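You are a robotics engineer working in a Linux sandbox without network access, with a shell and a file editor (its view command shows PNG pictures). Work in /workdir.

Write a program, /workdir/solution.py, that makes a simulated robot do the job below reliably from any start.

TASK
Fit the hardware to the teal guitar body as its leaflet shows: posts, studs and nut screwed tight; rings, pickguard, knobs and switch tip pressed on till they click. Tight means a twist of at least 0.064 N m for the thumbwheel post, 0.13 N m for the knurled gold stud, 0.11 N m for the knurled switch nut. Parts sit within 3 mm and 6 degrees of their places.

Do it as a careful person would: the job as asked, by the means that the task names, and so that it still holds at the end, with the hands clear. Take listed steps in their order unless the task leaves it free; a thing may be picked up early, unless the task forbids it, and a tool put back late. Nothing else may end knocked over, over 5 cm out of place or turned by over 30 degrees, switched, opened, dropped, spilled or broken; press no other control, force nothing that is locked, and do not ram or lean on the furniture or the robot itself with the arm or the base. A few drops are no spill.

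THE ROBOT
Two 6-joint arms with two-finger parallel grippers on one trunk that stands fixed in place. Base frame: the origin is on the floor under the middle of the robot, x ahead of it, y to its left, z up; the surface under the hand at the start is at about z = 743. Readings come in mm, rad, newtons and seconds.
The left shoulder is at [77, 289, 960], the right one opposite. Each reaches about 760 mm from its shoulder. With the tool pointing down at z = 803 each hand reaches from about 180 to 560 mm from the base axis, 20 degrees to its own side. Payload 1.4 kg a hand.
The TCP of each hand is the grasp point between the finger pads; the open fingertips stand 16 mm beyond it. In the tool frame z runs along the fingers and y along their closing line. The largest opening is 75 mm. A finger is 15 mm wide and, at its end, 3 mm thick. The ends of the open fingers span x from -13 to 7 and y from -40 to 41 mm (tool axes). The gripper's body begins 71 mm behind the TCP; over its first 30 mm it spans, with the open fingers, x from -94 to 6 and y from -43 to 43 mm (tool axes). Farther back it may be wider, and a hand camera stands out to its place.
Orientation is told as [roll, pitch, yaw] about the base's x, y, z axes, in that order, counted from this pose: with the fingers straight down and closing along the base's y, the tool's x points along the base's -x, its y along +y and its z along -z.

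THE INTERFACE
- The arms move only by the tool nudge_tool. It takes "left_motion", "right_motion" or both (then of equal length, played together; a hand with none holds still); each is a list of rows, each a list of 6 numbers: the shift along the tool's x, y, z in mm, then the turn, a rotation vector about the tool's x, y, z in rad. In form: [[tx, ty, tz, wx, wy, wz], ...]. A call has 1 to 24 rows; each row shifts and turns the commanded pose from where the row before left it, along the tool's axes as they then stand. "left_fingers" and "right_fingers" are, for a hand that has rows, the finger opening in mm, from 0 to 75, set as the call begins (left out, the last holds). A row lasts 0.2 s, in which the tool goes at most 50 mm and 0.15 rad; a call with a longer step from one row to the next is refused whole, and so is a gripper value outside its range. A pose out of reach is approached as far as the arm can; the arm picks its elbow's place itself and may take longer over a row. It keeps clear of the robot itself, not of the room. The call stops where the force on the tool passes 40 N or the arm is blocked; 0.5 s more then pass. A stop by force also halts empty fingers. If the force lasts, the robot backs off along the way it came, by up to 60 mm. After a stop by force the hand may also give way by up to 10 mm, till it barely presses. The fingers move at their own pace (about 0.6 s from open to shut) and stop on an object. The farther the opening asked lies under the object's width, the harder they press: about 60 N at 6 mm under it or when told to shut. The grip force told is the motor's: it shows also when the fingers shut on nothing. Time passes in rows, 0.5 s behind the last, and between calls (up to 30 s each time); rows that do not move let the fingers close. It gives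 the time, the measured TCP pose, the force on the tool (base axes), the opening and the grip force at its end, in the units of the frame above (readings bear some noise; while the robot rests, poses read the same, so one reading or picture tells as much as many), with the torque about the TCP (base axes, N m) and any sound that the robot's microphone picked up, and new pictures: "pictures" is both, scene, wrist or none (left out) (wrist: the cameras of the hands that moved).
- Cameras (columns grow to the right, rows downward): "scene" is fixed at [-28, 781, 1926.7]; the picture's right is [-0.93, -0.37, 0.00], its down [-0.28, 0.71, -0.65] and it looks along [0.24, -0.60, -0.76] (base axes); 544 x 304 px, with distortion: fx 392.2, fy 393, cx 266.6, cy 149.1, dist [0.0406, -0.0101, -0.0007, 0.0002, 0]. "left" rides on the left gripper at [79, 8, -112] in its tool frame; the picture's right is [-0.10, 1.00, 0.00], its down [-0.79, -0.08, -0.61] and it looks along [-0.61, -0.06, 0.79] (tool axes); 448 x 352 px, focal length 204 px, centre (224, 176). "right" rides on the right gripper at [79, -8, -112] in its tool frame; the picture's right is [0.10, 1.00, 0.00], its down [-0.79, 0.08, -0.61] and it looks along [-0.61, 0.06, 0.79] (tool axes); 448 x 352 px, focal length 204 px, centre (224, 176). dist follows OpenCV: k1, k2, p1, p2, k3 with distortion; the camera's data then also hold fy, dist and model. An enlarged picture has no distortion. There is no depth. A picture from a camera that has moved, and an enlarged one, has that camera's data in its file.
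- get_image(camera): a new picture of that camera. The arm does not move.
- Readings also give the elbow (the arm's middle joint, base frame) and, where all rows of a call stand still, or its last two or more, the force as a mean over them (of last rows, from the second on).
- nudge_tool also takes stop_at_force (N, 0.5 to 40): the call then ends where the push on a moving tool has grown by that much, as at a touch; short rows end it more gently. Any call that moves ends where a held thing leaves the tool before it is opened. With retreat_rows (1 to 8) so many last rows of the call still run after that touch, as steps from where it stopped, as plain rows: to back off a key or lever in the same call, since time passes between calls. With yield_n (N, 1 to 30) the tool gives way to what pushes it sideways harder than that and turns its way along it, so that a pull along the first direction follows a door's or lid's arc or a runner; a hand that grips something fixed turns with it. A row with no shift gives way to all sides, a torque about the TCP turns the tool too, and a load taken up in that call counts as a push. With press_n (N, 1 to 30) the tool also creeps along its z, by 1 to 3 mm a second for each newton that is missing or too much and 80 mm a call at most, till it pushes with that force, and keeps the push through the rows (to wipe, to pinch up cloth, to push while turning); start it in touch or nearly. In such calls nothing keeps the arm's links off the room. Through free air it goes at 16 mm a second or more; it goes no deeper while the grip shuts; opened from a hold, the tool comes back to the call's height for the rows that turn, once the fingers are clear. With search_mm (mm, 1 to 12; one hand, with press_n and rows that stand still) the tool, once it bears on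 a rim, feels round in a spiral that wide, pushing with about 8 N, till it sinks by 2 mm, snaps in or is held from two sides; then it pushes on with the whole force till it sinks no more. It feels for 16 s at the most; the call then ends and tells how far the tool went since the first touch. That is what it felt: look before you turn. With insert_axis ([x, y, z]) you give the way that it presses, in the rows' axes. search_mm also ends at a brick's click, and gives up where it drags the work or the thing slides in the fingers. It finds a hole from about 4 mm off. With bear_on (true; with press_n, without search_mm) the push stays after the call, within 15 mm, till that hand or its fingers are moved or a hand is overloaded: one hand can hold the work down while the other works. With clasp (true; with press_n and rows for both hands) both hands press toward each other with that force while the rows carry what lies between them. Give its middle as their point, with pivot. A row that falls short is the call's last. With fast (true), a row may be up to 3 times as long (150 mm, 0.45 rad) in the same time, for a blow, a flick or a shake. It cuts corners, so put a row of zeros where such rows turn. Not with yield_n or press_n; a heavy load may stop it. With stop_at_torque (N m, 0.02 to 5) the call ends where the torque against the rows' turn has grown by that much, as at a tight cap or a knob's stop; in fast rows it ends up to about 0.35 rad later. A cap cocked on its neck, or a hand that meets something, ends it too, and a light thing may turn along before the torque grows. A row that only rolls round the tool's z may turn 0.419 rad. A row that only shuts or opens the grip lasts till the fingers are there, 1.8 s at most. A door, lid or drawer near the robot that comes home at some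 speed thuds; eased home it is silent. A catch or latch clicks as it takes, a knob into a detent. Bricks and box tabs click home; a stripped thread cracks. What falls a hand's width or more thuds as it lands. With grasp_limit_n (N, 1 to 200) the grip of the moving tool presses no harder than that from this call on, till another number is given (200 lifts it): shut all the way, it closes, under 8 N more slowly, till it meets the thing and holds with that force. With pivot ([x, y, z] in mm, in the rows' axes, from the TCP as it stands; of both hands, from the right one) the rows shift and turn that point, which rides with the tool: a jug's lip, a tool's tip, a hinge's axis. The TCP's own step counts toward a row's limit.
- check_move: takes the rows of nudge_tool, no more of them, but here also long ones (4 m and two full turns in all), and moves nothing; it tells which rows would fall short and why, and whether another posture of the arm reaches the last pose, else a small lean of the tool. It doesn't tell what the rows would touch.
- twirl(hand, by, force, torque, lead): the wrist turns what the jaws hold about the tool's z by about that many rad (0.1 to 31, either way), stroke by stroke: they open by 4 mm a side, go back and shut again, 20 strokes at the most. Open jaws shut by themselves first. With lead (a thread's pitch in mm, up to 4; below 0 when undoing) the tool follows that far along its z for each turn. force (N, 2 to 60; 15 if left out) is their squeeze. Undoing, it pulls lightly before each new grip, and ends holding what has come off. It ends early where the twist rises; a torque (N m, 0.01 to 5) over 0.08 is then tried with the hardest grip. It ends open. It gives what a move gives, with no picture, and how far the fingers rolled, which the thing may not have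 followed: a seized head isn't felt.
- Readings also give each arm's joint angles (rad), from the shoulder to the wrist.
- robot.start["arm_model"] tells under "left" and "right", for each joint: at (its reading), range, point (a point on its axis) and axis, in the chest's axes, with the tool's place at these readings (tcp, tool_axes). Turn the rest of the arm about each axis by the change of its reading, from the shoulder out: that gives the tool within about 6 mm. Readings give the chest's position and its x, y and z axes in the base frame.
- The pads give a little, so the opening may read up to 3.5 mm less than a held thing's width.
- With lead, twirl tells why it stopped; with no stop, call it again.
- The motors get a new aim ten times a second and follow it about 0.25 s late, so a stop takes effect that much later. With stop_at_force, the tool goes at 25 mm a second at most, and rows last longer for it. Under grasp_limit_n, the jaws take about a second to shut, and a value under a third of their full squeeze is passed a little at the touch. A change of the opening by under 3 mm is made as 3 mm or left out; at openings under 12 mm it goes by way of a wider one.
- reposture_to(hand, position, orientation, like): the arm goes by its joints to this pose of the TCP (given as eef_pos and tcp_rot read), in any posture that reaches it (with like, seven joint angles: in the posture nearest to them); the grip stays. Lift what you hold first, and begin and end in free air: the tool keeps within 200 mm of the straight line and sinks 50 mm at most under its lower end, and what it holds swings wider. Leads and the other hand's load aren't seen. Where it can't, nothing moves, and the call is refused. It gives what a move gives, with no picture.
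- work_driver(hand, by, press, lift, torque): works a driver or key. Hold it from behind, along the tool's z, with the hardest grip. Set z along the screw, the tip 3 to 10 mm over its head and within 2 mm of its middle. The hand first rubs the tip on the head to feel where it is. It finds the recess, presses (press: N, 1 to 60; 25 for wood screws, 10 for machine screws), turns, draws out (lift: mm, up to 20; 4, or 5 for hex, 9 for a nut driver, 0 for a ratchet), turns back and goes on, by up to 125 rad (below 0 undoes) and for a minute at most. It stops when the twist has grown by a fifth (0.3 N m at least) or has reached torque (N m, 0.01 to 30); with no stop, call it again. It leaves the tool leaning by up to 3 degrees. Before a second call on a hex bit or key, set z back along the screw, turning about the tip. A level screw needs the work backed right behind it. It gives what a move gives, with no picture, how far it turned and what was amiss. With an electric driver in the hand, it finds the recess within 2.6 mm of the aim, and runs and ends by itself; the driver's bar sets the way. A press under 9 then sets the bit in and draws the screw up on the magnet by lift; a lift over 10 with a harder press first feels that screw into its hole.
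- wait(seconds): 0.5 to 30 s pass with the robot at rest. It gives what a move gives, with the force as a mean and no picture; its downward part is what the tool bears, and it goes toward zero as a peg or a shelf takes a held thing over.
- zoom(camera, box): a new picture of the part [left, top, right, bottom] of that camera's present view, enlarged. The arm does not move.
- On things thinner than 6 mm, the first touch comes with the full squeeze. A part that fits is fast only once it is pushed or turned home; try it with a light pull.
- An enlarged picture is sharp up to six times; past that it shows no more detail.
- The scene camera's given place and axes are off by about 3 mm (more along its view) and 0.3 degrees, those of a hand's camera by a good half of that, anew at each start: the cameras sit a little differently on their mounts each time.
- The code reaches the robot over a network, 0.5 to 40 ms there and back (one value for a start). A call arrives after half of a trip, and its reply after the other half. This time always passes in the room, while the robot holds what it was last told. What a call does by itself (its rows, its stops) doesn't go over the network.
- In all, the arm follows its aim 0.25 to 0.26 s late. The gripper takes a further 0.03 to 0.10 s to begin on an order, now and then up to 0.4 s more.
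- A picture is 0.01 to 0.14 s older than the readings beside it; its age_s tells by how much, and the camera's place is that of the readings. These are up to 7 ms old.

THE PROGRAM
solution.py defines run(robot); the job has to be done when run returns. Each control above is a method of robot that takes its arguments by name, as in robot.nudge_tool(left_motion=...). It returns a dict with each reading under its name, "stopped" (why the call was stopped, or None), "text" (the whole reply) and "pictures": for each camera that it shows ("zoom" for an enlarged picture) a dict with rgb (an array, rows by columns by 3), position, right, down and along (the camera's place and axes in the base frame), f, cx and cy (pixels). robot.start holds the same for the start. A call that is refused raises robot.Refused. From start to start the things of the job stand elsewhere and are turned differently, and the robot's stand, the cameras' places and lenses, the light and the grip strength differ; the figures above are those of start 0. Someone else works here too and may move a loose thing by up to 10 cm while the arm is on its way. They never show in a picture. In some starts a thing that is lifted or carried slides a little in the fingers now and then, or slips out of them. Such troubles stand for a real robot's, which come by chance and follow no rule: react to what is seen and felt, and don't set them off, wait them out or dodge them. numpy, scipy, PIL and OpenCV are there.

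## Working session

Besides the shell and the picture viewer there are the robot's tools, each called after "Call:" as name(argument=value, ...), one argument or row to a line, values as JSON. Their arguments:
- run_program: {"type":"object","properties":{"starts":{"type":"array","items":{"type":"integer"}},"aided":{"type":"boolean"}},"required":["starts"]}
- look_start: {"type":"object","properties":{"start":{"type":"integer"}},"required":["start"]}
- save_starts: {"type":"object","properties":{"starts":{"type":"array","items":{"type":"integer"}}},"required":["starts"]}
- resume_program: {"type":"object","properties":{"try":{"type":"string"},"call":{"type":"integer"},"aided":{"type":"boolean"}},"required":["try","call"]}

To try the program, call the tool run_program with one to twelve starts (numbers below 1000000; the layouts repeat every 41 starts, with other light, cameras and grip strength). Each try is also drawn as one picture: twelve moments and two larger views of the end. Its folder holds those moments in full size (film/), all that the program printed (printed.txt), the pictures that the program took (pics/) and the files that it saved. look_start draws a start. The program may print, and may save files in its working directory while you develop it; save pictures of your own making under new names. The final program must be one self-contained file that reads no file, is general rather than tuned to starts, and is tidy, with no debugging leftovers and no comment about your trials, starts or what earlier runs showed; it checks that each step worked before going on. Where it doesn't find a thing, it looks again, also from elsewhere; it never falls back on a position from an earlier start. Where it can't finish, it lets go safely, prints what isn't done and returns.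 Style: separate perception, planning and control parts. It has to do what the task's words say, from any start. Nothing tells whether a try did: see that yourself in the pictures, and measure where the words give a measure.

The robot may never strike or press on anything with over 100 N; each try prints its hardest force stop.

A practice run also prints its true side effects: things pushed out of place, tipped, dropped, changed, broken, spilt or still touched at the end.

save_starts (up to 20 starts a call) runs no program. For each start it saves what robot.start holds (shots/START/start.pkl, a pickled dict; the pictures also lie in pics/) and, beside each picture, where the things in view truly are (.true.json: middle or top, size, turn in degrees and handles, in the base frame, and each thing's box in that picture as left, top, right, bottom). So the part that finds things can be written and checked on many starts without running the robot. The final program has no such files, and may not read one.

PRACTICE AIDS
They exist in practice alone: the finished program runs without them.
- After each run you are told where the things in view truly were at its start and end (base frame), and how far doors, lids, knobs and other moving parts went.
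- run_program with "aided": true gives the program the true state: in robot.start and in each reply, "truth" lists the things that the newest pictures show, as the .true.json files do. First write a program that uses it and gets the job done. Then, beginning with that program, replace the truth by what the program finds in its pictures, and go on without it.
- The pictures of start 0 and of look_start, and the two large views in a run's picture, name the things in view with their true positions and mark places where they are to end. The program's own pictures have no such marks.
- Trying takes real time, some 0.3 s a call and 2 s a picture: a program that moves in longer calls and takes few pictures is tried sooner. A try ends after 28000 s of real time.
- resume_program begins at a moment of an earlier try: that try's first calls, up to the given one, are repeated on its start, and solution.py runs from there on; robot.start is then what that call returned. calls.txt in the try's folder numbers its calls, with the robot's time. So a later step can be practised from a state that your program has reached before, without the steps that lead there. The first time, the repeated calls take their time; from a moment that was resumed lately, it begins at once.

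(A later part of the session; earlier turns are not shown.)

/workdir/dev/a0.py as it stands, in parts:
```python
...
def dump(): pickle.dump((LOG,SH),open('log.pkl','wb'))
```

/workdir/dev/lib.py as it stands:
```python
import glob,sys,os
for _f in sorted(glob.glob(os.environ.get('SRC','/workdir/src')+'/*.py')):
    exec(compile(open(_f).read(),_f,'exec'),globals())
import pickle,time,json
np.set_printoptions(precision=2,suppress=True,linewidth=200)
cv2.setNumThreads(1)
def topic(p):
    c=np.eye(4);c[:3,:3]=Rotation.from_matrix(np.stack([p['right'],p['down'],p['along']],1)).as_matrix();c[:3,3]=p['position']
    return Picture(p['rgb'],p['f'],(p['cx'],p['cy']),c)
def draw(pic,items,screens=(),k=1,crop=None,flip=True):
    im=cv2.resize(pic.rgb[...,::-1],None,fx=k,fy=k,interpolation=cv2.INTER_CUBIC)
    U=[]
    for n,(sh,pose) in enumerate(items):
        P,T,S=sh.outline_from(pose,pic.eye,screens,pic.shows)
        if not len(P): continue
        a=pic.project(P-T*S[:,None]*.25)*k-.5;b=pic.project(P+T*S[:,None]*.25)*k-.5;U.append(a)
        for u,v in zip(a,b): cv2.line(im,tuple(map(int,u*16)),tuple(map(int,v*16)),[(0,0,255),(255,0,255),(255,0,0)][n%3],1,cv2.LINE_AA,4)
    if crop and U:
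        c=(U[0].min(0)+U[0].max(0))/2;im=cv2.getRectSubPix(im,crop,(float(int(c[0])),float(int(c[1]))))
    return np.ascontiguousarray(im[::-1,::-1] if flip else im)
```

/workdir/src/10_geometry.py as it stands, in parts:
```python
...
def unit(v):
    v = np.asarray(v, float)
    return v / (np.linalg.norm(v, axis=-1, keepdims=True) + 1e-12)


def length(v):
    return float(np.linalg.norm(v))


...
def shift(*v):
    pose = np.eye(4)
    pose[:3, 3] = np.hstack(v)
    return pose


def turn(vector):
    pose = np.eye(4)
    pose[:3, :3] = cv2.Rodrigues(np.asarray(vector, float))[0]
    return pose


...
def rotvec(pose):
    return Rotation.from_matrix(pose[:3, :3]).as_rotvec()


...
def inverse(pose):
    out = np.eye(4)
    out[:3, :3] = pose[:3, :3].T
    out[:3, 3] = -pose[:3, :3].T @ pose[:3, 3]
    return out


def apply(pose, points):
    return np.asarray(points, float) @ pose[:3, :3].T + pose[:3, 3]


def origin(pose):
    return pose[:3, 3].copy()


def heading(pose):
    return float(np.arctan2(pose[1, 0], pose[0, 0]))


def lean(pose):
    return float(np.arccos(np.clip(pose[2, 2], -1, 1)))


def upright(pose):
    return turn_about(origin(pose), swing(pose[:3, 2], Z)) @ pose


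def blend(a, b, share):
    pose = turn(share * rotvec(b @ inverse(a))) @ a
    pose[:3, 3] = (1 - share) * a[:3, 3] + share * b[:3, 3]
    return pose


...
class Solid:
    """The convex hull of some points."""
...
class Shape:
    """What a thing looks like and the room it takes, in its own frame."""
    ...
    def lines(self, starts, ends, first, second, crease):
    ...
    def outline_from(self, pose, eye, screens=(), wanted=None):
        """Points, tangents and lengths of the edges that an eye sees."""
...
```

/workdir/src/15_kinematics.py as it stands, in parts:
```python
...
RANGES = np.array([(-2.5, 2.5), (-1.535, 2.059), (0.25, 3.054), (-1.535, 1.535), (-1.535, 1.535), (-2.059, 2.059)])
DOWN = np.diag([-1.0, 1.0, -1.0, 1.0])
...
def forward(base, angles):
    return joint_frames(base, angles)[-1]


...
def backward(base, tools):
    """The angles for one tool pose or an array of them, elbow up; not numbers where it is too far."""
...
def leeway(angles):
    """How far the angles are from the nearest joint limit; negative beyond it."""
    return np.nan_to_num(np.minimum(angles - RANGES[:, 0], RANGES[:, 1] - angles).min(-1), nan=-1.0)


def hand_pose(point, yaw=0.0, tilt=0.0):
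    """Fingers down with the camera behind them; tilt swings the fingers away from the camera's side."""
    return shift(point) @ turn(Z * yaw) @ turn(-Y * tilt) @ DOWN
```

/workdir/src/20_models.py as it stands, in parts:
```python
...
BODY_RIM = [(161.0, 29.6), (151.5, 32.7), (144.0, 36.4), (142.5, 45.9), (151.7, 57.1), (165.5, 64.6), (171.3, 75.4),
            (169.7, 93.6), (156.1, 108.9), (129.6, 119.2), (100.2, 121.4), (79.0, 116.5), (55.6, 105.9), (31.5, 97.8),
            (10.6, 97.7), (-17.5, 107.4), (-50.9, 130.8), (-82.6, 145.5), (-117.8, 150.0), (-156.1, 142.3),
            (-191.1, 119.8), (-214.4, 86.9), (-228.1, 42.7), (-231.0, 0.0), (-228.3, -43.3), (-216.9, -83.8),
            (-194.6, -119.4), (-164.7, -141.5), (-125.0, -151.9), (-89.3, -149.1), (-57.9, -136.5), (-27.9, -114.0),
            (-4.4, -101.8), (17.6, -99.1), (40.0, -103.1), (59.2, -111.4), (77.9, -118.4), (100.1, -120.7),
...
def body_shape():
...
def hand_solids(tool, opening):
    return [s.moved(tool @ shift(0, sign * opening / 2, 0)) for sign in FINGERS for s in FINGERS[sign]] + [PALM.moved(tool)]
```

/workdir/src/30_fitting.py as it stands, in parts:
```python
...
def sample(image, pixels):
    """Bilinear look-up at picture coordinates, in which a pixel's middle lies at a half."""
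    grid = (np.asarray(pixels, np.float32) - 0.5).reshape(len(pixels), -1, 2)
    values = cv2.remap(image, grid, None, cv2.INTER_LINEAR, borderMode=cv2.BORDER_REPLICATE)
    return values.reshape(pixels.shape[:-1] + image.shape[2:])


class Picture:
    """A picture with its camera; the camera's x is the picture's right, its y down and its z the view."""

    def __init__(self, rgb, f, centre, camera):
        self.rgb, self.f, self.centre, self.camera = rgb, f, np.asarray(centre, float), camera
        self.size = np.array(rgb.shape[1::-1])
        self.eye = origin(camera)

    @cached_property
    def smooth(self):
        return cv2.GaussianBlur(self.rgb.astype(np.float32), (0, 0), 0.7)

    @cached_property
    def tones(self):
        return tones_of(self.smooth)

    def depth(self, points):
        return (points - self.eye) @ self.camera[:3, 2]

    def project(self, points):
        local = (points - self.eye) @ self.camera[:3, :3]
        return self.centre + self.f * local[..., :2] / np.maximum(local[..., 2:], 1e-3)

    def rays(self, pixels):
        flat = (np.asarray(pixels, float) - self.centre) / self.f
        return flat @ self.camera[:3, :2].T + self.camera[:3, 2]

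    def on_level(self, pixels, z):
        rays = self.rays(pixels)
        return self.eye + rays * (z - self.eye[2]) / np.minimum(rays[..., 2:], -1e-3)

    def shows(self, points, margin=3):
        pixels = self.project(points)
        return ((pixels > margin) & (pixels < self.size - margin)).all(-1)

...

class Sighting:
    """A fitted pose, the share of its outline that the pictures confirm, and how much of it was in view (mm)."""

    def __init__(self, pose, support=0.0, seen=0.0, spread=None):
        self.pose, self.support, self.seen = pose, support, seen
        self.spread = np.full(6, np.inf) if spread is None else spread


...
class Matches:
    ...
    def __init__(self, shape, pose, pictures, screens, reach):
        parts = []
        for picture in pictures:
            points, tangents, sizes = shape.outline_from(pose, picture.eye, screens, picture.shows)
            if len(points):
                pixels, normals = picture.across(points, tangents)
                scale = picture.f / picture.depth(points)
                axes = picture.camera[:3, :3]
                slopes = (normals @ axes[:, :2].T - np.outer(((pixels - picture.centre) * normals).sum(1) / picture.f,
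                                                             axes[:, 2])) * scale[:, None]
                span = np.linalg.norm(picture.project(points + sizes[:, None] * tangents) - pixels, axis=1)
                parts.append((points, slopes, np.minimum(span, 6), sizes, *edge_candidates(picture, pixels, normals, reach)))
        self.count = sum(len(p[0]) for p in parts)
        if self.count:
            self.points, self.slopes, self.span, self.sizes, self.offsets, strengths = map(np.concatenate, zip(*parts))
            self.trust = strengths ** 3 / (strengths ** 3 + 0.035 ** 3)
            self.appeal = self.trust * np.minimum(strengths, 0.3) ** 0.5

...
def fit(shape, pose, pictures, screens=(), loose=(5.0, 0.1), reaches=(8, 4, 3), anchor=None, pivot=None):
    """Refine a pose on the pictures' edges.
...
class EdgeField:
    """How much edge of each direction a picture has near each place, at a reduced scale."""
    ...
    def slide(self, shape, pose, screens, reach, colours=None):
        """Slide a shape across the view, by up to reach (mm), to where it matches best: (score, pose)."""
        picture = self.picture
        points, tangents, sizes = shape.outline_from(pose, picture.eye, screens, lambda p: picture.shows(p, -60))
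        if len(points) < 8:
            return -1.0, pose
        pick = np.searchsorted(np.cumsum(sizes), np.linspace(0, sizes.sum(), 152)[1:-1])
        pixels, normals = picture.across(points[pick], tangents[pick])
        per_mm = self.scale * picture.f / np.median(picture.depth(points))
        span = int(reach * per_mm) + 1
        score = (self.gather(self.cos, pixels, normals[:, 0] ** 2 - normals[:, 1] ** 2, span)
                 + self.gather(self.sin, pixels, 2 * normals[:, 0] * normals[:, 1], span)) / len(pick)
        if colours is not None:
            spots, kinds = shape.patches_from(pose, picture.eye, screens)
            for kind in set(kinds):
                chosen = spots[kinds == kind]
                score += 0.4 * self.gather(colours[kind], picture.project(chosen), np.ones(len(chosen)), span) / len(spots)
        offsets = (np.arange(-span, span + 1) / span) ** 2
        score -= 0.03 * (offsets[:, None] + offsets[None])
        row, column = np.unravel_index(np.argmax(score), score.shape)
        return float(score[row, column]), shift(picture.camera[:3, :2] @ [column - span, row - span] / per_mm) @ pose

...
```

View /workdir/v/a.png

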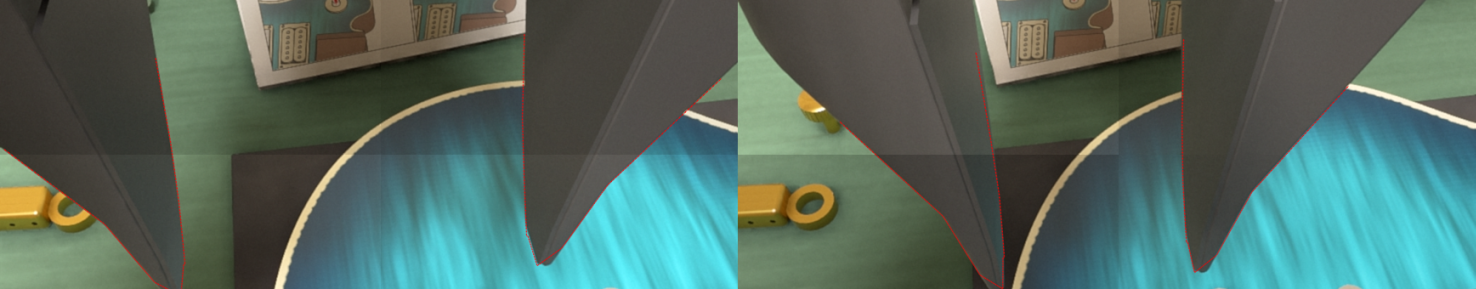

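```bash
cd /workdir && cat >> src/20_models.py <<'E'


def fingers_shape(opening):
    """The outline of both fingers as the hand's own camera sees it."""
    outline = np.array([(6.5, 18.07, -38), (5.8, 7.81, -11.82), (5.2, 4.0, 10), (5.2, 1.6, 16.3), (-3.0, 1.4, 16.3),
                        (-3.0, 0, 16.3), (-11.9, 0, 6.52), (-23, 0.97, 0), (-37, 2.58, -12)])
    s = Shape(0.7)
    for sign in (-1, 1):
        points = (outline + Y * opening / 2) * [1, sign, 1]
        s.lines(points[:-1], points[1:], -Z, -Z, 1)
    return s


def camera_mount(sign):
    mount = shift(79.1, 7.8 * sign, -112.2)
    right, along = unit([-0.0975 * sign, 0.9952, 0]), unit([-0.609, -0.05966 * sign, 0.791])
    mount[:3, :3] = np.column_stack([right, np.cross(along, right), along])
    return mount


BODY = body_shape()
BODY_HEIGHT = 45.0     # of its top over the table
BODY_LEVEL = 785.0     # of its top, roughly
E
cat > src/35_colours.py <<'E'
# =====================================================================================================
# PERCEPTION 2: colours, and finding the body
# =====================================================================================================

def chroma(rgb):
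    """Logarithms of red over green and of blue over green."""
    logs = np.log(np.asarray(rgb, np.float32) + 8)
    return logs[..., ::2] - logs[..., 1:2]


def from_above(picture, middle, radius, per_px):
    """The picture as a camera in the same place would take it looking straight down, and where it has content."""
    f, size = (picture.eye[2] - middle[2]) / per_px, 2 * int(radius / per_px)
    camera = shift(picture.eye) @ np.diag([1.0, -1, -1, 1])
    centre = size / 2 - (middle - picture.eye)[:2] * [1, -1] / per_px
    view = Picture(np.zeros((size, size, 3)), f, centre, camera)
    ground = view.on_level(np.dstack(np.meshgrid(*[np.arange(size) + 0.5] * 2)), middle[2])
    pixels = picture.project(ground)
    level = int(np.clip(np.log2(picture.f / max(picture.depth(middle), 50) * per_px), 0, 3))
    view.rgb = sample(picture.pyramid[level], pixels / 2 ** level)
    return view, picture.shows(ground, 0) & (sample(picture.clear, pixels / 4) > 0.5)


def match_body(pose, picture, screens, reach):
    """Fit the body in one picture from a guess that may be off by reach (mm) and some degrees."""
    field = EdgeField(picture, 60 / picture.f)
    guesses = [field.slide(BODY, shift(Z * rise) @ pose @ turn(Z * yaw), screens, reach)
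               for yaw in (-0.05, 0, 0.05) for rise in (-12, 0, 12)]
    reaches = [max(3, round(r * picture.f / 400)) for r in (36, 24, 16, 8, 4, 3)]
    best = sorted(guesses, key=lambda guess: -guess[0])[:2]
    return max((fit(BODY, guess, [picture], screens, (30, 0.1), reaches) for _, guess in best), key=lambda s: s.support)


def find_body(picture, screens):
    """Look for the body anywhere before the robot, turned any way."""
    view, known = from_above(picture, np.array([400, 0, BODY_LEVEL]), 760, 5)
    hue = chroma(view.rgb)
    teal = np.where((hue[..., 0] < -0.4) & (hue[..., 1] > -0.08), 1, -0.5).astype(np.float32) * known
    guesses = []
    for yaw in np.arange(0, 2 * np.pi, 0.07):
        rim = apply(turn(Z * yaw), np.c_[BODY_RIM, np.zeros(len(BODY_RIM))])[:, :2] * [1, -1]
        stencil = cv2.fillPoly(np.zeros((100, 100), np.float32), [np.int32(rim / 5 + 50)], 1)
        _, score, _, corner = cv2.minMaxLoc(cv2.matchTemplate(teal, stencil, cv2.TM_CCORR))
        guesses.append((score, yaw, view.on_level(np.add(corner, 50), BODY_LEVEL)))
    _, yaw, place = max(guesses, key=lambda guess: guess[0])
    return match_body(shift(place) @ turn(Z * yaw), picture, screens, 30)


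def fit_arms(views):
    """Find the errors in the joints' readings, and the body's pose, from views of the body.

    views holds, for each arm, pairs of read angles and the camera's pose in the body's frame.
    """
    arms = [arm for arm in views if views[arm]]
    angles, camera = views[arms[0]][0]
    rough = upright(forward(arms[0].base, angles) @ arms[0].mount @ inverse(camera))
    rough[2, 3] = BODY_LEVEL
    expected = np.r_[100, 100, 1.5, 1, ([0.035] * 6 + [0.008] * 6 + [0.004]) * len(arms)]

    def unpack(x):
        x = x * expected
        return shift(x[:3]) @ rough @ turn(Z * x[3]), dict(zip(arms, x[4:].reshape(-1, 13)))

    def misfit(x):
        body, errors = unpack(x)
        rows = [x]
        for arm, error in errors.items():
            read, cameras = (np.array(column) for column in zip(*views[arm]))
            cameras[:, :3, 3] *= 1 + error[12]
            felt = forward(arm.base, read + error[:6] + error[6:12] * (read - USUAL_ANGLES))
            seen = body @ cameras @ inverse(arm.mount)
            turned = Rotation.from_matrix(seen[:, :3, :3] @ felt[:, :3, :3].transpose(0, 2, 1)).as_rotvec()
            rows += [(seen - felt)[:, :3, 3].ravel(), 200 * turned.ravel()]
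        return np.concatenate(rows)

    return unpack(least_squares(misfit, np.zeros(len(expected)), loss="soft_l1", f_scale=3, x_scale="jac").x)
E
cat > src/60_arm.py <<'E'
# =====================================================================================================
# CONTROL 1: one arm with soft, sticky joints, and its camera
# =====================================================================================================

STIFFNESS = np.array([80, 80, 80, 10, 10, 10]) * 1e3     # N mm / rad
FRICTION = np.array([3.3, 13, 10, 6, 7.5, 7.5]) * 1e-3   # rad by which a motor trails its aim
PLAY = np.array([2.7, 1.2, 0.8, 1.0, 1.4, 0.5]) * 1e-3   # rad by which a link trails its motor
VIEW = np.array([448, 352])


class Trouble(Exception):
    """A step did not go as planned."""


class Arm:
    def __init__(self, robot, side):
        self.robot, self.side, self.sign = robot, side, 1 if side == "left" else -1
        self.base = np.array([60.0, 300.0 * self.sign, 959.9])
        self.mount, self.f = camera_mount(self.sign), robot.start["pictures"][side]["f"]
        self.errors = np.zeros(12)
        self.motors, self.slack = None, np.zeros(6)
        self.lead = np.outer([-1, 1], FRICTION + PLAY)    # of the aim, at which a joint moves down or up
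        self.sounds = []
        self.absorb(robot.start)
        self.aim, self.adrift = self.motors.copy(), True

    # ---- readings

    def absorb(self, reply):
        def read(name):
            return np.array(reply[f"{self.side}_{name}"], float)

        q, sign = read("joint angles"), self.sign
        motors = np.array([-sign * q[0], q[1], q[3], q[4], sign * (q[5] - np.pi / 2), sign * q[6]])
        roll, pitch, yaw = read("tcp_rot")
        by_pose = backward(self.base, shift(read("eef_pos")) @ turn(Z * yaw) @ turn(Y * pitch) @ turn(X * roll) @ DOWN)
        if np.abs(by_pose - motors).max() < 0.008:
            motors = (motors + by_pose) / 2
        if self.motors is not None:
            self.slack = np.clip(self.slack - (motors - self.motors), -PLAY, PLAY)
        self.motors, self.opening, self.moment = motors, float(read("opening")), read("moment")
        self.force = read("mean force" if f"{self.side}_mean force" in reply else "contact_force")
        self.sounds += [str(value) for name, value in reply.items() if "sound" in name or "heard" in name]
        return reply

    @property
    def links(self):
        return self.motors + self.slack

    @property
    def angles(self):
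        return self.links + self.errors[:6] + self.errors[6:12] * (self.links - USUAL_ANGLES)

    @property
    def tool(self):
        return forward(self.base, self.angles)

    def as_read(self, angles):
        return USUAL_ANGLES + (angles - self.errors[:6] - USUAL_ANGLES) / (1 + self.errors[6:12])

    # ---- pictures

    @property
    def screens(self):
        return hand_solids(self.tool, self.opening)

    def finder(self, tool=None):
        """A blank picture with the whole view's geometry."""
        return Picture(np.zeros((*VIEW[::-1], 0)), self.f, VIEW / 2, (self.tool if tool is None else tool) @ self.mount)

    def picture(self, middle=VIEW / 2, zoom=1.0):
        half = VIEW / zoom / 2
        middle = np.clip(middle, half, VIEW - half)
        if zoom > 1.05:
            shot = self.robot.zoom(camera=self.side, box=np.r_[middle - half, middle + half].tolist())["pictures"]["zoom"]
        else:
            shot = self.robot.get_image(camera=self.side)["pictures"][self.side]
        return Picture(shot["rgb"], shot["f"], (shot["cx"], shot["cy"]), self.tool @ self.mount, self.screens)

    def picture_of(self, points, margin):
        """The closest picture that shows the points with so many mm around them."""
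        finder = self.finder()
        pixels = np.clip(finder.project(points), 0, VIEW)
        extent = np.ptp(pixels, axis=0) + 2 * margin * self.f / max(np.median(finder.depth(points)), 50)
        return self.picture((pixels.min(0) + pixels.max(0)) / 2, np.clip((VIEW / extent).min(), 1, 6))

    def panorama(self, zoom=4):
        """The half of the view that the hand leaves free, pieced together from enlarged pictures."""
        tiles = [self.picture(VIEW * (column + 0.5, row + 0.5) / zoom, zoom * 0.99)
                 for row in range((zoom + 1) // 2) for column in range(zoom)]
        return pieced_together(self.picture(), tiles)

    # ---- motion

    def synchronise(self):
        """Give the robot an absolute aim, since rows only ever move it by differences."""
        pose = forward(self.base, self.aim)
        orientation = Rotation.from_matrix((pose @ DOWN)[:3, :3]).as_euler("xyz").tolist()
        try:
            reply = self.robot.reposture_to(hand=self.side, position=origin(pose).tolist(), orientation=orientation)
        except self.robot.Refused:
            return
        self.adrift = bool(self.absorb(reply)["stopped"])

    def rows(self, aims):
        poses = forward(self.base, np.vstack([self.aim, aims]))
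        steps = np.linalg.inv(poses[:-1]) @ poses[1:]
        return np.c_[steps[:, :3, 3], Rotation.from_matrix(steps[:, :3, :3]).as_rotvec()]

    def play(self, aims, opening=None, **options):
        """Send aims for the motors, a fifth of a second each."""
        aims = np.clip(aims, RANGES[:, 0] + 0.004, RANGES[:, 1] - 0.004)
        sizes = np.linalg.norm(self.rows(aims).reshape(-1, 2, 3), axis=2) / [48, 0.146]
        aims = np.vstack([np.linspace(a, b, int(size) + 2)[1:] for a, b, size in zip([self.aim, *aims], aims, sizes.max(1))])
        if opening is not None:
            options[f"{self.side}_fingers"] = float(np.clip(opening, 0, 75))
        for part in np.array_split(aims, -(-len(aims) // 24)):
            reply = self.absorb(self.robot.nudge_tool(**{f"{self.side}_motion": self.rows(part).tolist()}, **options))
            self.aim = part[-1]
            failure = reply["stopped"] or next((name for name in reply if "out of reach" in name), None)
            if failure:
                self.aim, self.adrift = self.motors.copy(), True
                raise Trouble(f"the {self.side} arm stopped: {failure}")

    def aims_for(self, path):
        """Aims that lead the joints through a path by as much as their friction and play take up."""
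        path = self.as_read(np.asarray(path))
        lead, leads = self.aim - self.links, []
        for step in np.diff(np.vstack([self.links, path]), axis=0):
            lead = np.clip(np.clip(lead, *self.lead) + step * np.ptp(self.lead, axis=0) / 0.001, *self.lead)
            leads.append(lead)
        return path + leads, lead

    def follow(self, path, opening=None, rest=1, free=True, **options):
        """Move through true joint angles; in free air, learn from how far the joints trailed."""
        aims, lead = self.aims_for(path)
        before = self.links
        self.play(np.vstack([aims] + [aims[-1]] * rest), opening, **options)
        if free and rest:
            for way, sign in enumerate((-1, 1)):
                moving = (lead == self.lead[way]) & (sign * (self.as_read(path[-1]) - before) > 0.0008)
                short = np.where(moving, np.clip(self.aim - self.links - lead, -FRICTION, FRICTION), 0)
                self.lead[way] += 0.6 * short
                self.lead[1 - way] += 0.3 * short
            half = np.clip(np.diff(self.lead, axis=0)[0] / 2, 0.5 * (FRICTION + PLAY), 1.8 * (FRICTION + PLAY))
            self.lead = np.clip(self.lead.mean(0), -2 * FRICTION, 2 * FRICTION) + np.outer([-1, 1], half)

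    def line(self, start, end, speed):
        """Angles along a straight line that is eased in and out; speed is in mm a row."""
        span = max(length(origin(end) - origin(start)), 150 * length(rotvec(end @ inverse(start))))
        shares = np.linspace(0, 1, int(span / speed) + 2)[1:]
        shares = 0.4 * shares + 0.3 * (1 - np.cos(np.pi * shares))
        path = backward(self.base, np.array([blend(start, end, share) for share in shares]))
        if leeway(self.as_read(path)).min() < -0.02:
            raise Trouble(f"a pose is out of the {self.side} arm's reach")
        return path

    def glide(self, pose, speed=12.0, **options):
        self.follow(self.line(self.tool, pose, speed), **options)
E
python - <<'E'
p='src/30_fitting.py';s=open(p).read()
s=s.replace('''    def __init__(self, rgb, f, centre, camera):
        self.rgb, self.f, self.centre, self.camera = rgb, f, np.asarray(centre, float), camera
''','''    def __init__(self, rgb, f, centre, camera, hand=()):
        self.rgb, self.f, self.centre, self.camera, self.hand = rgb, f, np.asarray(centre, float), camera, list(hand)
''')
s=s.replace('''    def depth(self, points):''','''    @cached_property
    def pyramid(self):
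        return [cv2.resize(self.rgb, None, fx=0.5 ** k, fy=0.5 ** k, interpolation=cv2.INTER_AREA) for k in range(4)]

    @cached_property
    def clear(self):
        """Where the camera's own hand is not, at a quarter of the size."""
        mask = np.ones(self.size[::-1] // 4, np.float32)
        for solid in self.hand:
            cv2.fillConvexPoly(mask, cv2.convexHull(np.int32(np.clip(self.project(solid.corners) / 4, -3e3, 3e3))), 0)
        return cv2.erode(mask, None, iterations=1 + int(self.f / 200))

    def depth(self, points):''')
s=s.replace('''class Sighting:''','''def pieced_together(whole, tiles):
    """One picture from enlarged parts of a view, each brought to the exposure of the whole."""
    zoom = tiles[0].f / whole.f
    low = max((tile.size[1] - tile.centre[1]) / zoom for tile in tiles) + whole.centre[1]
    size = int(whole.size[0] * zoom) // 8 * 8, int(low * zoom) // 8 * 8
    canvas = cv2.resize(whole.rgb, None, fx=zoom, fy=zoom)[:size[1], :size[0]].copy()
    for tile in tiles:
        scale = zoom * whole.f / tile.f
        place = np.c_[scale * np.eye(2), zoom * whole.centre - scale * tile.centre + (scale - 1) / 2]
        under = cv2.warpAffine(canvas, place, tuple(tile.size.tolist()), flags=cv2.WARP_INVERSE_MAP)
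        gain = np.median((under[::6, ::6] + 1.0) / (tile.rgb[::6, ::6] + 1.0), axis=(0, 1))
        cv2.warpAffine(np.uint8(np.clip(tile.rgb * gain, 0, 255)), place, size, canvas, borderMode=cv2.BORDER_TRANSPARENT)
    return Picture(canvas, zoom * whole.f, zoom * whole.centre, whole.camera, whole.hand)


class Sighting:''')
s=s.replace("shape.outline_from(pose, picture.eye, screens, picture.shows)","shape.outline_from(pose, picture.eye, [*screens, *picture.hand], picture.shows)")
s=s.replace("        picture = self.picture\n        points, tangents","        picture, screens = self.picture, [*screens, *self.picture.hand]\n        points, tangents")
open(p,'w').write(s)
p='src/15_kinematics.py';s=open(p).read()
s=s.replace("DOWN = ","USUAL_ANGLES = np.array([0, 0.7, 1.5, 0.9, 0, 0])\nDOWN = ");open(p,'w').write(s)
p='src/35_colours.py';s=open(p).read()
s=s.replace("picture, screens, reach","picture, reach").replace("yaw), screens, reach","yaw), (), reach").replace("[picture], screens,","[picture], (),").replace("(picture, screens)","(picture)").replace("picture, screens, 30","picture, 30");open(p,'w').write(s)
p='dev/lib.py';s=open(p).read()
s=s.replace("sh.outline_from(pose,pic.eye,screens,pic.shows)","sh.outline_from(pose,pic.eye,[*screens,*pic.hand],pic.shows)");open(p,'w').write(s)
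E
cat > dev/spy.py <<'E'
"""dev wrapper: logs calls and pictures of the run into its folder"""
import lib
from lib import *
class Spy:
    def __init__(s,robot):
        s._r=robot;s.start=robot.start;s.Refused=robot.Refused;s.n=0;s.T={};s.t0=time.time();s.last=robot.start;s.t=0;s.truth=robot.start.get('truth')
        s.out=open('notes.txt','w');s.calls=open('calls.pkl','wb');s.pics=open('pics.pkl','wb');s.np=0;lib.SPY=s
    def say(s,*a): print('[%d %.0fs]'%(s.n,s.t),*[round(x,2) if isinstance(x,float) else x for x in a],file=s.out,flush=True)
    def __getattr__(s,name):
        def call(**kw):
            t=time.time();s.n+=1
            try: r=getattr(s._r,name)(**kw)
            except s.Refused as e: s.say('REFUSED',name,e);raise
            dt=time.time()-t;e=s.T.setdefault(name,[0,0]);e[0]+=1;e[1]+=dt;s.last=r;s.t=r.get('t',s.t);s.truth=r.get('truth') or s.truth
            pickle.dump((s.n,name,kw,dt,{k:v for k,v in r.items() if k not in('pictures','text')}),s.calls)
            odd={k:v for k,v in r.items() if not k.startswith(('left_','right_','chest')) and k not in('t','text','pictures','truth') and 'joints allow' not in k and 'f, cx' not in k and v is not None}
            if odd and name!='check_move': s.say('   >>',name,odd)
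            return r
        return call
    def done(s):
        s.say('real %.0f cpu %.0f'%(time.time()-s.t0,time.process_time()),{k:(v[0],round(v[1])) for k,v in s.T.items()});s.calls.close();s.pics.close()
def say(*a): lib.SPY.say(*a)
def pack(p): return (cv2.imencode('.jpg',p.rgb[...,::-1],[1,97,cv2.IMWRITE_JPEG_SAMPLING_FACTOR,0x111111])[1],p.f,p.centre,p.camera,[s.corners for s in p.hand])
def unpack(t): return Picture(np.ascontiguousarray(cv2.imdecode(t[0],1)[...,::-1]),*t[1:4],[Solid(c) for c in t[4]])
def keep(tag,p,**kw): pickle.dump(dict(tag=tag,n=lib.SPY.n,pic=pack(p),**kw),lib.SPY.pics);lib.SPY.pics.flush()
def load(f):
    o=[];f=open(f,'rb')
    while 1:
        try:o.append(pickle.load(f))
        except Exception: return o
E
cd dev && cat > d16.py <<'E'
from lib import *; from plot import *
class R: pass
ims=[];t=time.time()
for st in range(20):
    R.start=pickle.load(open(f'../shots/{st}/start.pkl','rb'));a=Arm(R,'right');p=R.start['pictures']['right'];pic=Picture(p['rgb'],p['f'],(p['cx'],p['cy']),a.tool@a.mount,a.screens)
    s=find_body(pic);G,e=fit_arms({a:[(a.links,inverse(s.pose)@pic.camera)]});print(st,round(s.support,2),round(lean(s.pose),3),origin(G).round(),end='; ')
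print(time.time()-t)
E
python d16.py
```

```text
0 0.87 0.022 [ 416. -184.  785.]; 1 0.85 0.057 [ 389. -126.  785.]; 2 0.85 0.034 [ 379. -220.  785.]; 3 0.83 0.044 [455. -10. 785.]; 4 0.83 0.009 [ 425. -175.  785.]; 5 0.86 0.024 [374. -25. 785.]; 6 0.86 0.059 [ 389. -231.  785.]; 7 0.74 0.025 [ 487. -227.  785.]; 8 0.83 0.09 [ 454. -189.  785.]; 9 0.87 0.021 [ 470. -229.  785.]; 10 0.84 0.044 [ 381. -133.  785.]; 11 0.85 0.046 [ 385. -223.  785.]; 12 0.83 0.094 [451. -80. 785.]; 13 0.84 0.041 [ 380. -125.  785.]; 14 0.81 0.028 [ 469. -228.  785.]; 15 0.84 0.054 [430. -75. 785.]; 16 0.19 0.165 [431. -49. 786.]; 17 0.81 0.076 [ 441. -178.  785.]; 18 0.81 0.027 [ 417. -171.  785.]; 19 0.84 0.024 [ 433. -224.  785.]; 11.669641256332397
```

```bash
cd /workdir && cat > solution.py <<'E'
import sys; sys.path.insert(0,'/workdir/dev')
from spy import *
def near_pose(arm,eye,yaw,tilt):
    rng=np.random.default_rng(0);d=rng.normal(size=(600,5))*np.linspace(0,3,600)[:,None]
    T=np.array([hand_pose(eye+x[:3]*40,yaw+x[3]*.2,tilt+x[4]*.08)@shift(-origin(arm.mount)) for x in d]);q=backward(arm.base,T)
    ok=(leeway(arm.as_read(q))>.06)&(T[:,2,3]>850)&(T[:,0,3]>230)&(q[:,2]>.6)
    return q[np.argmin(np.where(ok,(d*d).sum(1),1e9))] if ok.any() else None
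def go(arm,q,**kw):
    a=arm.angles;n=int(max(abs(q-a).max()/.1,length(origin(forward(arm.base,q))-origin(arm.tool))/35))+2;u=np.linspace(0,1,n+1)[1:];u=.4*u+.3*(1-np.cos(np.pi*u))
    try: arm.follow(a+u[:,None]*(q-a),rest=2,**kw)
    except Trouble as e: say(e);arm.synchronise()
def run(robot):
    robot=Spy(robot)
    try: work(robot)
    finally: robot.done()
def work(robot):
    R,L=arms=[Arm(robot,'right'),Arm(robot,'left')];views={a:[] for a in arms}
    def park(a): go(a,backward(a.base,hand_pose([300,340 if a is L else -290,980])))
    for a in arms: a.synchronise()
    park(L);go(R,near_pose(R,np.array([250,-170,1110]),0,.05));p=R.picture();s=find_body(p);say('body',s.support);keep('first',p)
    def add(a,s,p):
        views[a].append((a.links,inverse(s.pose)@p.camera));G,e=fit_arms(views)
        for b in e: b.errors=e[b]
        return G
    G=add(R,s,p)
    for a in arms:
        x0=-20 if a is R else -130
        for (x,y,d,roll,tilt) in [(0,0,290,0,.1),(40,40,190,-1.4,0),(-40,-50,190,-.7,.4),(-40,40,180,0,-.2),(30,-30,250,.7,.4),(0,30,190,1.4,0)]:
            c=apply(G,[x0+x,y,0]);yaw=np.arctan2(*(c-a.base)[1::-1])+roll;ray=hand_pose(0*Z,yaw,tilt)[:3,:3]@[-.3,0,.954]
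            q=near_pose(a,c-d*ray,yaw,tilt);go(a,q);p=a.picture((224,0),1.3);s=match_body(G,p,40)
            if s.support<.55: s=find_body(p)
            say(a.side,'cal',s.support,origin(s.pose)-origin(G))
            if s.support>.55: G=add(a,s,p)
        park(a)
    say('G',origin(G),heading(G),[a.errors*1e3 for a in arms]);bx,by=G[:2,3]
    for a,V in ((R,[(bx-100,by,0,.55),(bx,by-130,-1.5,.1),(bx-20,by-300,0,.2),(200,by-300,0,0)]),(L,[(bx,by+600,-1.5,.1),(bx-20,by+420,0,.2),(bx,by+230,1.5,.1),(200,by+420,0,0)])):
        for x,y,yaw,tilt in V:
            go(a,near_pose(a,np.array([x,y,1090]),yaw,tilt));p=a.panorama();keep('leaflet' if tilt>.5 else 'survey',p,G=G,truth=robot.truth,side=a.side);say(a.side,(x,y),p.eye)
        for o in (75,45,22):
            a.play([a.aim]*3,o);keep('fingers',a.picture_of(apply(a.tool,fingers_shape(o).edges[:,:3]),4),tool=a.tool,opening=a.opening,side=a.side)
        park(a)
    P=[]
    for y in (150,300,420):
      for z in (760,860,960):
        for yaw,tilt in ((0,0),(1.57,0),(0,-.5)):
            last=None
            for x in range(300,90,-15):
                T=hand_pose([x,y,z],yaw,tilt)
                if leeway(backward(L.base,T))<0: continue
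                d=inverse(forward(L.base,L.aim))@T;r=robot.check_move(left_motion=[np.r_[origin(d),rotvec(d)].tolist()])
                if 'short' in r['text']: say(y,z,yaw,tilt,'ok',last,'bad',x,r['text'][:150].replace('\n',' '));break
                last=x
            else: say(y,z,yaw,tilt,'ok',last)
      if 'start1' != os.getcwd().split('_')[-1]: break
E
```

```text
(no output)
```

Call:
run_program(
  starts=[1,2,3,7,11,15],
  aided=true,
)

```text
start 1: the program ran to its end; ended at 116 s after 372 calls; force stops 0; side effects: none; picture: runs/011_start1/film.png
truly, at the start (base frame, mm): cream humbucker middle [285.0, -396.0, 751.0], turned -24.0 degrees; silver humbucker middle [222.0, -523.0, 751.0], turned -93.0 degrees; saddle bridge middle [438.0, 449.0, 746.0], turned -37.0 degrees; gold tailpiece middle [509.0, 235.0, 747.0], turned -4.0 degrees; round switch plate middle [331.0, -552.0, 741.0], turned 112.0 degrees; thumbwheel post middle [645.0, 172.0, 755.0], turned 111.0 degrees; thumbwheel post middle [574.0, 321.0, 755.0], turned -165.0 degrees; knurled gold stud middle [556.0, 190.0, 753.0], turned 143.0 degrees; knurled gold stud middle [200.0, 314.0, 753.0], turned -143.0 degrees; pickup ring middle [383.0, -382.0, 744.0], turned -89.0 degrees; pickup ring middle [336.0, -484.0, 744.0], turned -80.0 degrees; pickup ring middle [619.0, -440.0, 744.0], turned -59.0 degrees; cream pickguard middle [483.0, -435.0, 755.0], turned -92.0 degrees; amber volume knob middle [493.0, 350.0, 748.0], turned -143.0 degrees; amber volume knob middle [229.0, 249.0, 748.0], turned 37.0 degrees; black tone knob middle [237.0, 366.0, 748.0], turned 84.0 degrees
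truly, at the end (base frame, mm): cream humbucker middle [285.0, -396.0, 751.0], turned -24.0 degrees; silver humbucker middle [222.0, -523.0, 751.0], turned -93.0 degrees; black humbucker middle [209.0, -427.0, 751.0], turned 23.0 degrees; saddle bridge middle [438.0, 449.0, 746.0], turned -37.0 degrees; gold tailpiece middle [509.0, 235.0, 747.0], turned -4.0 degrees; round switch plate middle [331.0, -552.0, 741.0], turned 112.0 degrees; thumbwheel post middle [645.0, 172.0, 755.0], turned 111.0 degrees; thumbwheel post middle [574.0, 321.0, 755.0], turned -165.0 degrees; knurled gold stud middle [556.0, 190.0, 753.0], turned 143.0 degrees; knurled gold stud middle [200.0, 314.0, 753.0], turned -143.0 degrees; pickup ring middle [383.0, -382.0, 744.0], turned -89.0 degrees; pickup ring middle [336.0, -484.0, 744.0], turned -80.0 degrees; pickup ring middle [619.0, -440.0, 744.0], turned -59.0 degrees; cream pickguard middle [483.0, -435.0, 755.0], turned -92.0 degrees; amber volume knob middle [493.0, 350.0, 748.0], turned -143.0 degrees; amber volume knob middle [229.0, 249.0, 748.0], turned 37.0 degrees

start 2: the program ran to its end; ended at 112 s after 197 calls; force stops 0; side effects: none; picture: runs/011_start2/film.png
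truly, at the start (base frame, mm): cream humbucker middle [243.0, -538.0, 751.0], turned 46.0 degrees; silver humbucker middle [257.0, -460.0, 751.0], turned 84.0 degrees; black humbucker middle [214.0, -632.0, 751.0], turned -169.0 degrees; saddle bridge middle [487.0, 80.0, 746.0], turned -60.0 degrees; gold tailpiece middle [349.0, 303.0, 747.0], turned -37.0 degrees; round switch plate middle [394.0, -560.0, 746.0], turned -158.0 degrees; thumbwheel post middle [247.0, 211.0, 755.0], turned -153.0 degrees; thumbwheel post middle [450.0, 198.0, 755.0], turned -109.0 degrees; knurled gold stud middle [628.0, 120.0, 753.0], turned 104.0 degrees; knurled gold stud middle [234.0, 164.0, 753.0], turned 67.0 degrees; pickup ring middle [607.0, -468.0, 744.0], turned -55.0 degrees; pickup ring middle [380.0, -548.0, 744.0], turned -119.0 degrees; pickup ring middle [377.0, -662.0, 744.0], turned 84.0 degrees; cream pickguard middle [486.0, -515.0, 755.0], turned -90.0 degrees; amber volume knob middle [532.0, 302.0, 748.0], turned 174.0 degrees; amber volume knob middle [469.0, 142.0, 748.0], turned -126.0 degrees
truly, at the end (base frame, mm): cream humbucker middle [243.0, -538.0, 751.0], turned 46.0 degrees; silver humbucker middle [257.0, -460.0, 751.0], turned 84.0 degrees; black humbucker middle [214.0, -632.0, 751.0], turned -169.0 degrees; saddle bridge middle [487.0, 80.0, 746.0], turned -60.0 degrees; gold tailpiece middle [349.0, 303.0, 747.0], turned -37.0 degrees; round switch plate middle [394.0, -560.0, 746.0], turned -158.0 degrees; thumbwheel post middle [247.0, 211.0, 755.0], turned -153.0 degrees; thumbwheel post middle [450.0, 198.0, 755.0], turned -109.0 degrees; knurled gold stud middle [628.0, 120.0, 753.0], turned 104.0 degrees; knurled gold stud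 middle [234.0, 164.0, 753.0], turned 67.0 degrees; pickup ring middle [607.0, -468.0, 744.0], turned -55.0 degrees; pickup ring middle [380.0, -548.0, 744.0], turned -119.0 degrees; pickup ring middle [377.0, -662.0, 744.0], turned 84.0 degrees; cream pickguard middle [486.0, -515.0, 755.0], turned -90.0 degrees; amber volume knob middle [532.0, 302.0, 748.0], turned 174.0 degrees; amber volume knob middle [469.0, 142.0, 748.0], turned -126.0 degrees

start 3: the program ran to its end; ended at 112 s after 197 calls; force stops 0; side effects: none; picture: runs/011_start3/film.png
truly, at the start (base frame, mm): cream humbucker middle [367.0, -425.0, 751.0], turned -159.0 degrees; silver humbucker middle [328.0, -274.0, 751.0], turned -164.0 degrees; black humbucker middle [352.0, -349.0, 751.0], turned -86.0 degrees; saddle bridge middle [390.0, 349.0, 746.0], turned 168.0 degrees; gold tailpiece middle [621.0, 333.0, 747.0], turned 13.0 degrees; round switch plate middle [514.0, -428.0, 741.0], turned 80.0 degrees; thumbwheel post middle [433.0, 309.0, 755.0], turned 36.0 degrees; thumbwheel post middle [437.0, 369.0, 748.0], turned -149.0 degrees; knurled gold stud middle [743.0, 290.0, 753.0], turned 179.0 degrees; knurled gold stud middle [520.0, 325.0, 753.0], turned -50.0 degrees; pickup ring middle [697.0, -297.0, 744.0], turned 161.0 degrees; pickup ring middle [471.0, -305.0, 744.0], turned 143.0 degrees; pickup ring middle [530.0, -451.0, 746.0], turned -171.0 degrees; cream pickguard middle [580.0, -311.0, 755.0], turned -92.0 degrees; amber volume knob middle [330.0, 303.0, 748.0], turned 110.0 degrees; amber volume knob middle [709.0, 340.0, 748.0], turned -143.0 degrees
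truly, at the end (base frame, mm): cream humbucker middle [367.0, -425.0, 751.0], turned -159.0 degrees; silver humbucker middle [328.0, -274.0, 751.0], turned -164.0 degrees; black humbucker middle [352.0, -349.0, 751.0], turned -86.0 degrees; saddle bridge middle [390.0, 349.0, 746.0], turned 168.0 degrees; gold tailpiece middle [621.0, 333.0, 747.0], turned 13.0 degrees; round switch plate middle [514.0, -428.0, 741.0], turned 80.0 degrees; thumbwheel post middle [433.0, 309.0, 755.0], turned 36.0 degrees; thumbwheel post middle [437.0, 369.0, 748.0], turned -149.0 degrees; knurled gold stud middle [743.0, 290.0, 753.0], turned 179.0 degrees; knurled gold stud middle [520.0, 325.0, 753.0], turned -50.0 degrees; pickup ring middle [697.0, -297.0, 744.0], turned 161.0 degrees; pickup ring middle [471.0, -305.0, 744.0], turned 143.0 degrees; pickup ring middle [530.0, -451.0, 746.0], turned -171.0 degrees; cream pickguard middle [580.0, -311.0, 755.0], turned -92.0 degrees; amber volume knob middle [330.0, 303.0, 748.0], turned 110.0 degrees; amber volume knob middle [709.0, 340.0, 748.0], turned -143.0 degrees

start 7: the program ran to its end; ended at 111 s after 197 calls; force stops 0; side effects: none; picture: runs/011_start7/film.png
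truly, at the start (base frame, mm): cream humbucker middle [368.0, -648.0, 751.0], turned 54.0 degrees; silver humbucker middle [376.0, -468.0, 751.0], turned 115.0 degrees; black humbucker middle [369.0, -568.0, 751.0], turned -103.0 degrees; saddle bridge middle [427.0, 317.0, 746.0], turned 32.0 degrees; gold tailpiece middle [557.0, 256.0, 747.0], turned -172.0 degrees; round switch plate middle [549.0, -509.0, 746.0], turned 15.0 degrees; thumbwheel post middle [634.0, 127.0, 755.0], turned 164.0 degrees; thumbwheel post middle [387.0, 60.0, 755.0], turned -113.0 degrees; knurled gold stud middle [422.0, 203.0, 753.0], turned 24.0 degrees; knurled gold stud middle [557.0, 68.0, 753.0], turned 87.0 degrees; pickup ring middle [475.0, -472.0, 744.0], turned -90.0 degrees; pickup ring middle [490.0, -557.0, 744.0], turned 88.0 degrees; pickup ring middle [474.0, -629.0, 744.0], turned -98.0 degrees; cream pickguard middle [586.0, -514.0, 755.0], turned -90.0 degrees; amber volume knob middle [413.0, 158.0, 748.0], turned 172.0 degrees; amber volume knob middle [624.0, 59.0, 748.0], turned 38.0 degrees
truly, at the end (base frame, mm): cream humbucker middle [368.0, -648.0, 751.0], turned 54.0 degrees; silver humbucker middle [376.0, -468.0, 751.0], turned 115.0 degrees; black humbucker middle [369.0, -568.0, 751.0], turned -103.0 degrees; saddle bridge middle [427.0, 317.0, 746.0], turned 32.0 degrees; gold tailpiece middle [557.0, 256.0, 747.0], turned -172.0 degrees; round switch plate middle [549.0, -509.0, 746.0], turned 15.0 degrees; thumbwheel post middle [634.0, 127.0, 755.0], turned 164.0 degrees; thumbwheel post middle [387.0, 60.0, 755.0], turned -113.0 degrees; knurled gold stud middle [422.0, 203.0, 753.0], turned 24.0 degrees; knurled gold stud middle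 [557.0, 68.0, 753.0], turned 87.0 degrees; pickup ring middle [475.0, -472.0, 744.0], turned -90.0 degrees; pickup ring middle [490.0, -557.0, 744.0], turned 88.0 degrees; pickup ring middle [474.0, -629.0, 744.0], turned -98.0 degrees; cream pickguard middle [586.0, -514.0, 755.0], turned -90.0 degrees; amber volume knob middle [413.0, 158.0, 748.0], turned 172.0 degrees; amber volume knob middle [624.0, 59.0, 748.0], turned 38.0 degrees

start 11: the program ran to its end; ended at 105 s after 197 calls; force stops 0; side effects: none; picture: runs/011_start11/film.png
truly, at the start (base frame, mm): cream humbucker middle [258.0, -636.0, 751.0], turned 51.0 degrees; silver humbucker middle [199.0, -441.0, 751.0], turned -91.0 degrees; black humbucker middle [273.0, -501.0, 751.0], turned -96.0 degrees; saddle bridge middle [364.0, 275.0, 746.0], turned 75.0 degrees; gold tailpiece middle [638.0, 145.0, 747.0], turned 107.0 degrees; round switch plate middle [203.0, -500.0, 741.0], turned 174.0 degrees; thumbwheel post middle [438.0, 155.0, 748.0], turned -95.0 degrees; thumbwheel post middle [227.0, 173.0, 755.0], turned 80.0 degrees; knurled gold stud middle [276.0, 300.0, 753.0], turned 101.0 degrees; knurled gold stud middle [328.0, 93.0, 753.0], turned -149.0 degrees; pickup ring middle [374.0, -485.0, 744.0], turned -96.0 degrees; pickup ring middle [388.0, -596.0, 744.0], turned -25.0 degrees; pickup ring middle [605.0, -484.0, 744.0], turned -4.0 degrees; cream pickguard middle [492.0, -516.0, 755.0], turned -84.0 degrees; amber volume knob middle [489.0, 200.0, 748.0], turned -179.0 degrees; amber volume knob middle [241.0, 258.0, 748.0], turned -95.0 degrees
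truly, at the end (base frame, mm): cream humbucker middle [258.0, -636.0, 751.0], turned 51.0 degrees; silver humbucker middle [199.0, -441.0, 751.0], turned -91.0 degrees; black humbucker middle [273.0, -501.0, 751.0], turned -96.0 degrees; saddle bridge middle [364.0, 275.0, 746.0], turned 75.0 degrees; gold tailpiece middle [638.0, 145.0, 747.0], turned 107.0 degrees; round switch plate middle [203.0, -500.0, 741.0], turned 174.0 degrees; thumbwheel post middle [438.0, 155.0, 748.0], turned -95.0 degrees; thumbwheel post middle [227.0, 173.0, 755.0], turned 80.0 degrees; knurled gold stud middle [276.0, 300.0, 753.0], turned 101.0 degrees; knurled gold stud middle [328.0, 93.0, 753.0], turned -149.0 degrees; pickup ring middle [374.0, -485.0, 744.0], turned -96.0 degrees; pickup ring middle [388.0, -596.0, 744.0], turned -25.0 degrees; pickup ring middle [605.0, -484.0, 744.0], turned -4.0 degrees; cream pickguard middle [492.0, -516.0, 755.0], turned -84.0 degrees; amber volume knob middle [489.0, 200.0, 748.0], turned -179.0 degrees; amber volume knob middle [241.0, 258.0, 748.0], turned -95.0 degrees

start 15: the program ran to its end; ended at 105 s after 197 calls; force stops 0; side effects: none; picture: runs/011_start15/film.png
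truly, at the start (base frame, mm): cream humbucker middle [341.0, -475.0, 751.0], turned -23.0 degrees; silver humbucker middle [292.0, -334.0, 751.0], turned -90.0 degrees; black humbucker middle [272.0, -445.0, 751.0], turned -3.0 degrees; saddle bridge middle [482.0, 396.0, 746.0], turned 81.0 degrees; gold tailpiece middle [587.0, 224.0, 747.0], turned 46.0 degrees; round switch plate middle [378.0, -329.0, 749.0], turned -34.0 degrees; thumbwheel post middle [365.0, 382.0, 755.0], turned 94.0 degrees; thumbwheel post middle [665.0, 244.0, 755.0], turned 18.0 degrees; knurled gold stud middle [601.0, 315.0, 753.0], turned 109.0 degrees; knurled gold stud middle [471.0, 322.0, 753.0], turned 106.0 degrees; pickup ring middle [403.0, -319.0, 744.0], turned -82.0 degrees; pickup ring middle [443.0, -442.0, 744.0], turned -60.0 degrees; pickup ring middle [606.0, -423.0, 744.0], turned -174.0 degrees; cream pickguard middle [534.0, -373.0, 755.0], turned -89.0 degrees; amber volume knob middle [386.0, 496.0, 748.0], turned 24.0 degrees; amber volume knob middle [543.0, 344.0, 748.0], turned 68.0 degrees
truly, at the end (base frame, mm): cream humbucker middle [341.0, -475.0, 751.0], turned -23.0 degrees; silver humbucker middle [292.0, -334.0, 751.0], turned -90.0 degrees; black humbucker middle [272.0, -445.0, 751.0], turned -3.0 degrees; saddle bridge middle [482.0, 396.0, 746.0], turned 81.0 degrees; gold tailpiece middle [587.0, 224.0, 747.0], turned 46.0 degrees; round switch plate middle [378.0, -329.0, 749.0], turned -34.0 degrees; thumbwheel post middle [365.0, 382.0, 755.0], turned 94.0 degrees; thumbwheel post middle [665.0, 244.0, 755.0], turned 18.0 degrees; knurled gold stud middle [601.0, 315.0, 753.0], turned 109.0 degrees; knurled gold stud middle [471.0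, 322.0, 753.0], turned 106.0 degrees; pickup ring middle [403.0, -319.0, 744.0], turned -82.0 degrees; pickup ring middle [443.0, -442.0, 744.0], turned -60.0 degrees; pickup ring middle [606.0, -423.0, 744.0], turned -174.0 degrees; cream pickguard middle [534.0, -373.0, 755.0], turned -89.0 degrees; amber volume knob middle [386.0, 496.0, 748.0], turned 24.0 degrees; amber volume knob middle [543.0, 344.0, 748.0], turned 68.0 degrees
```

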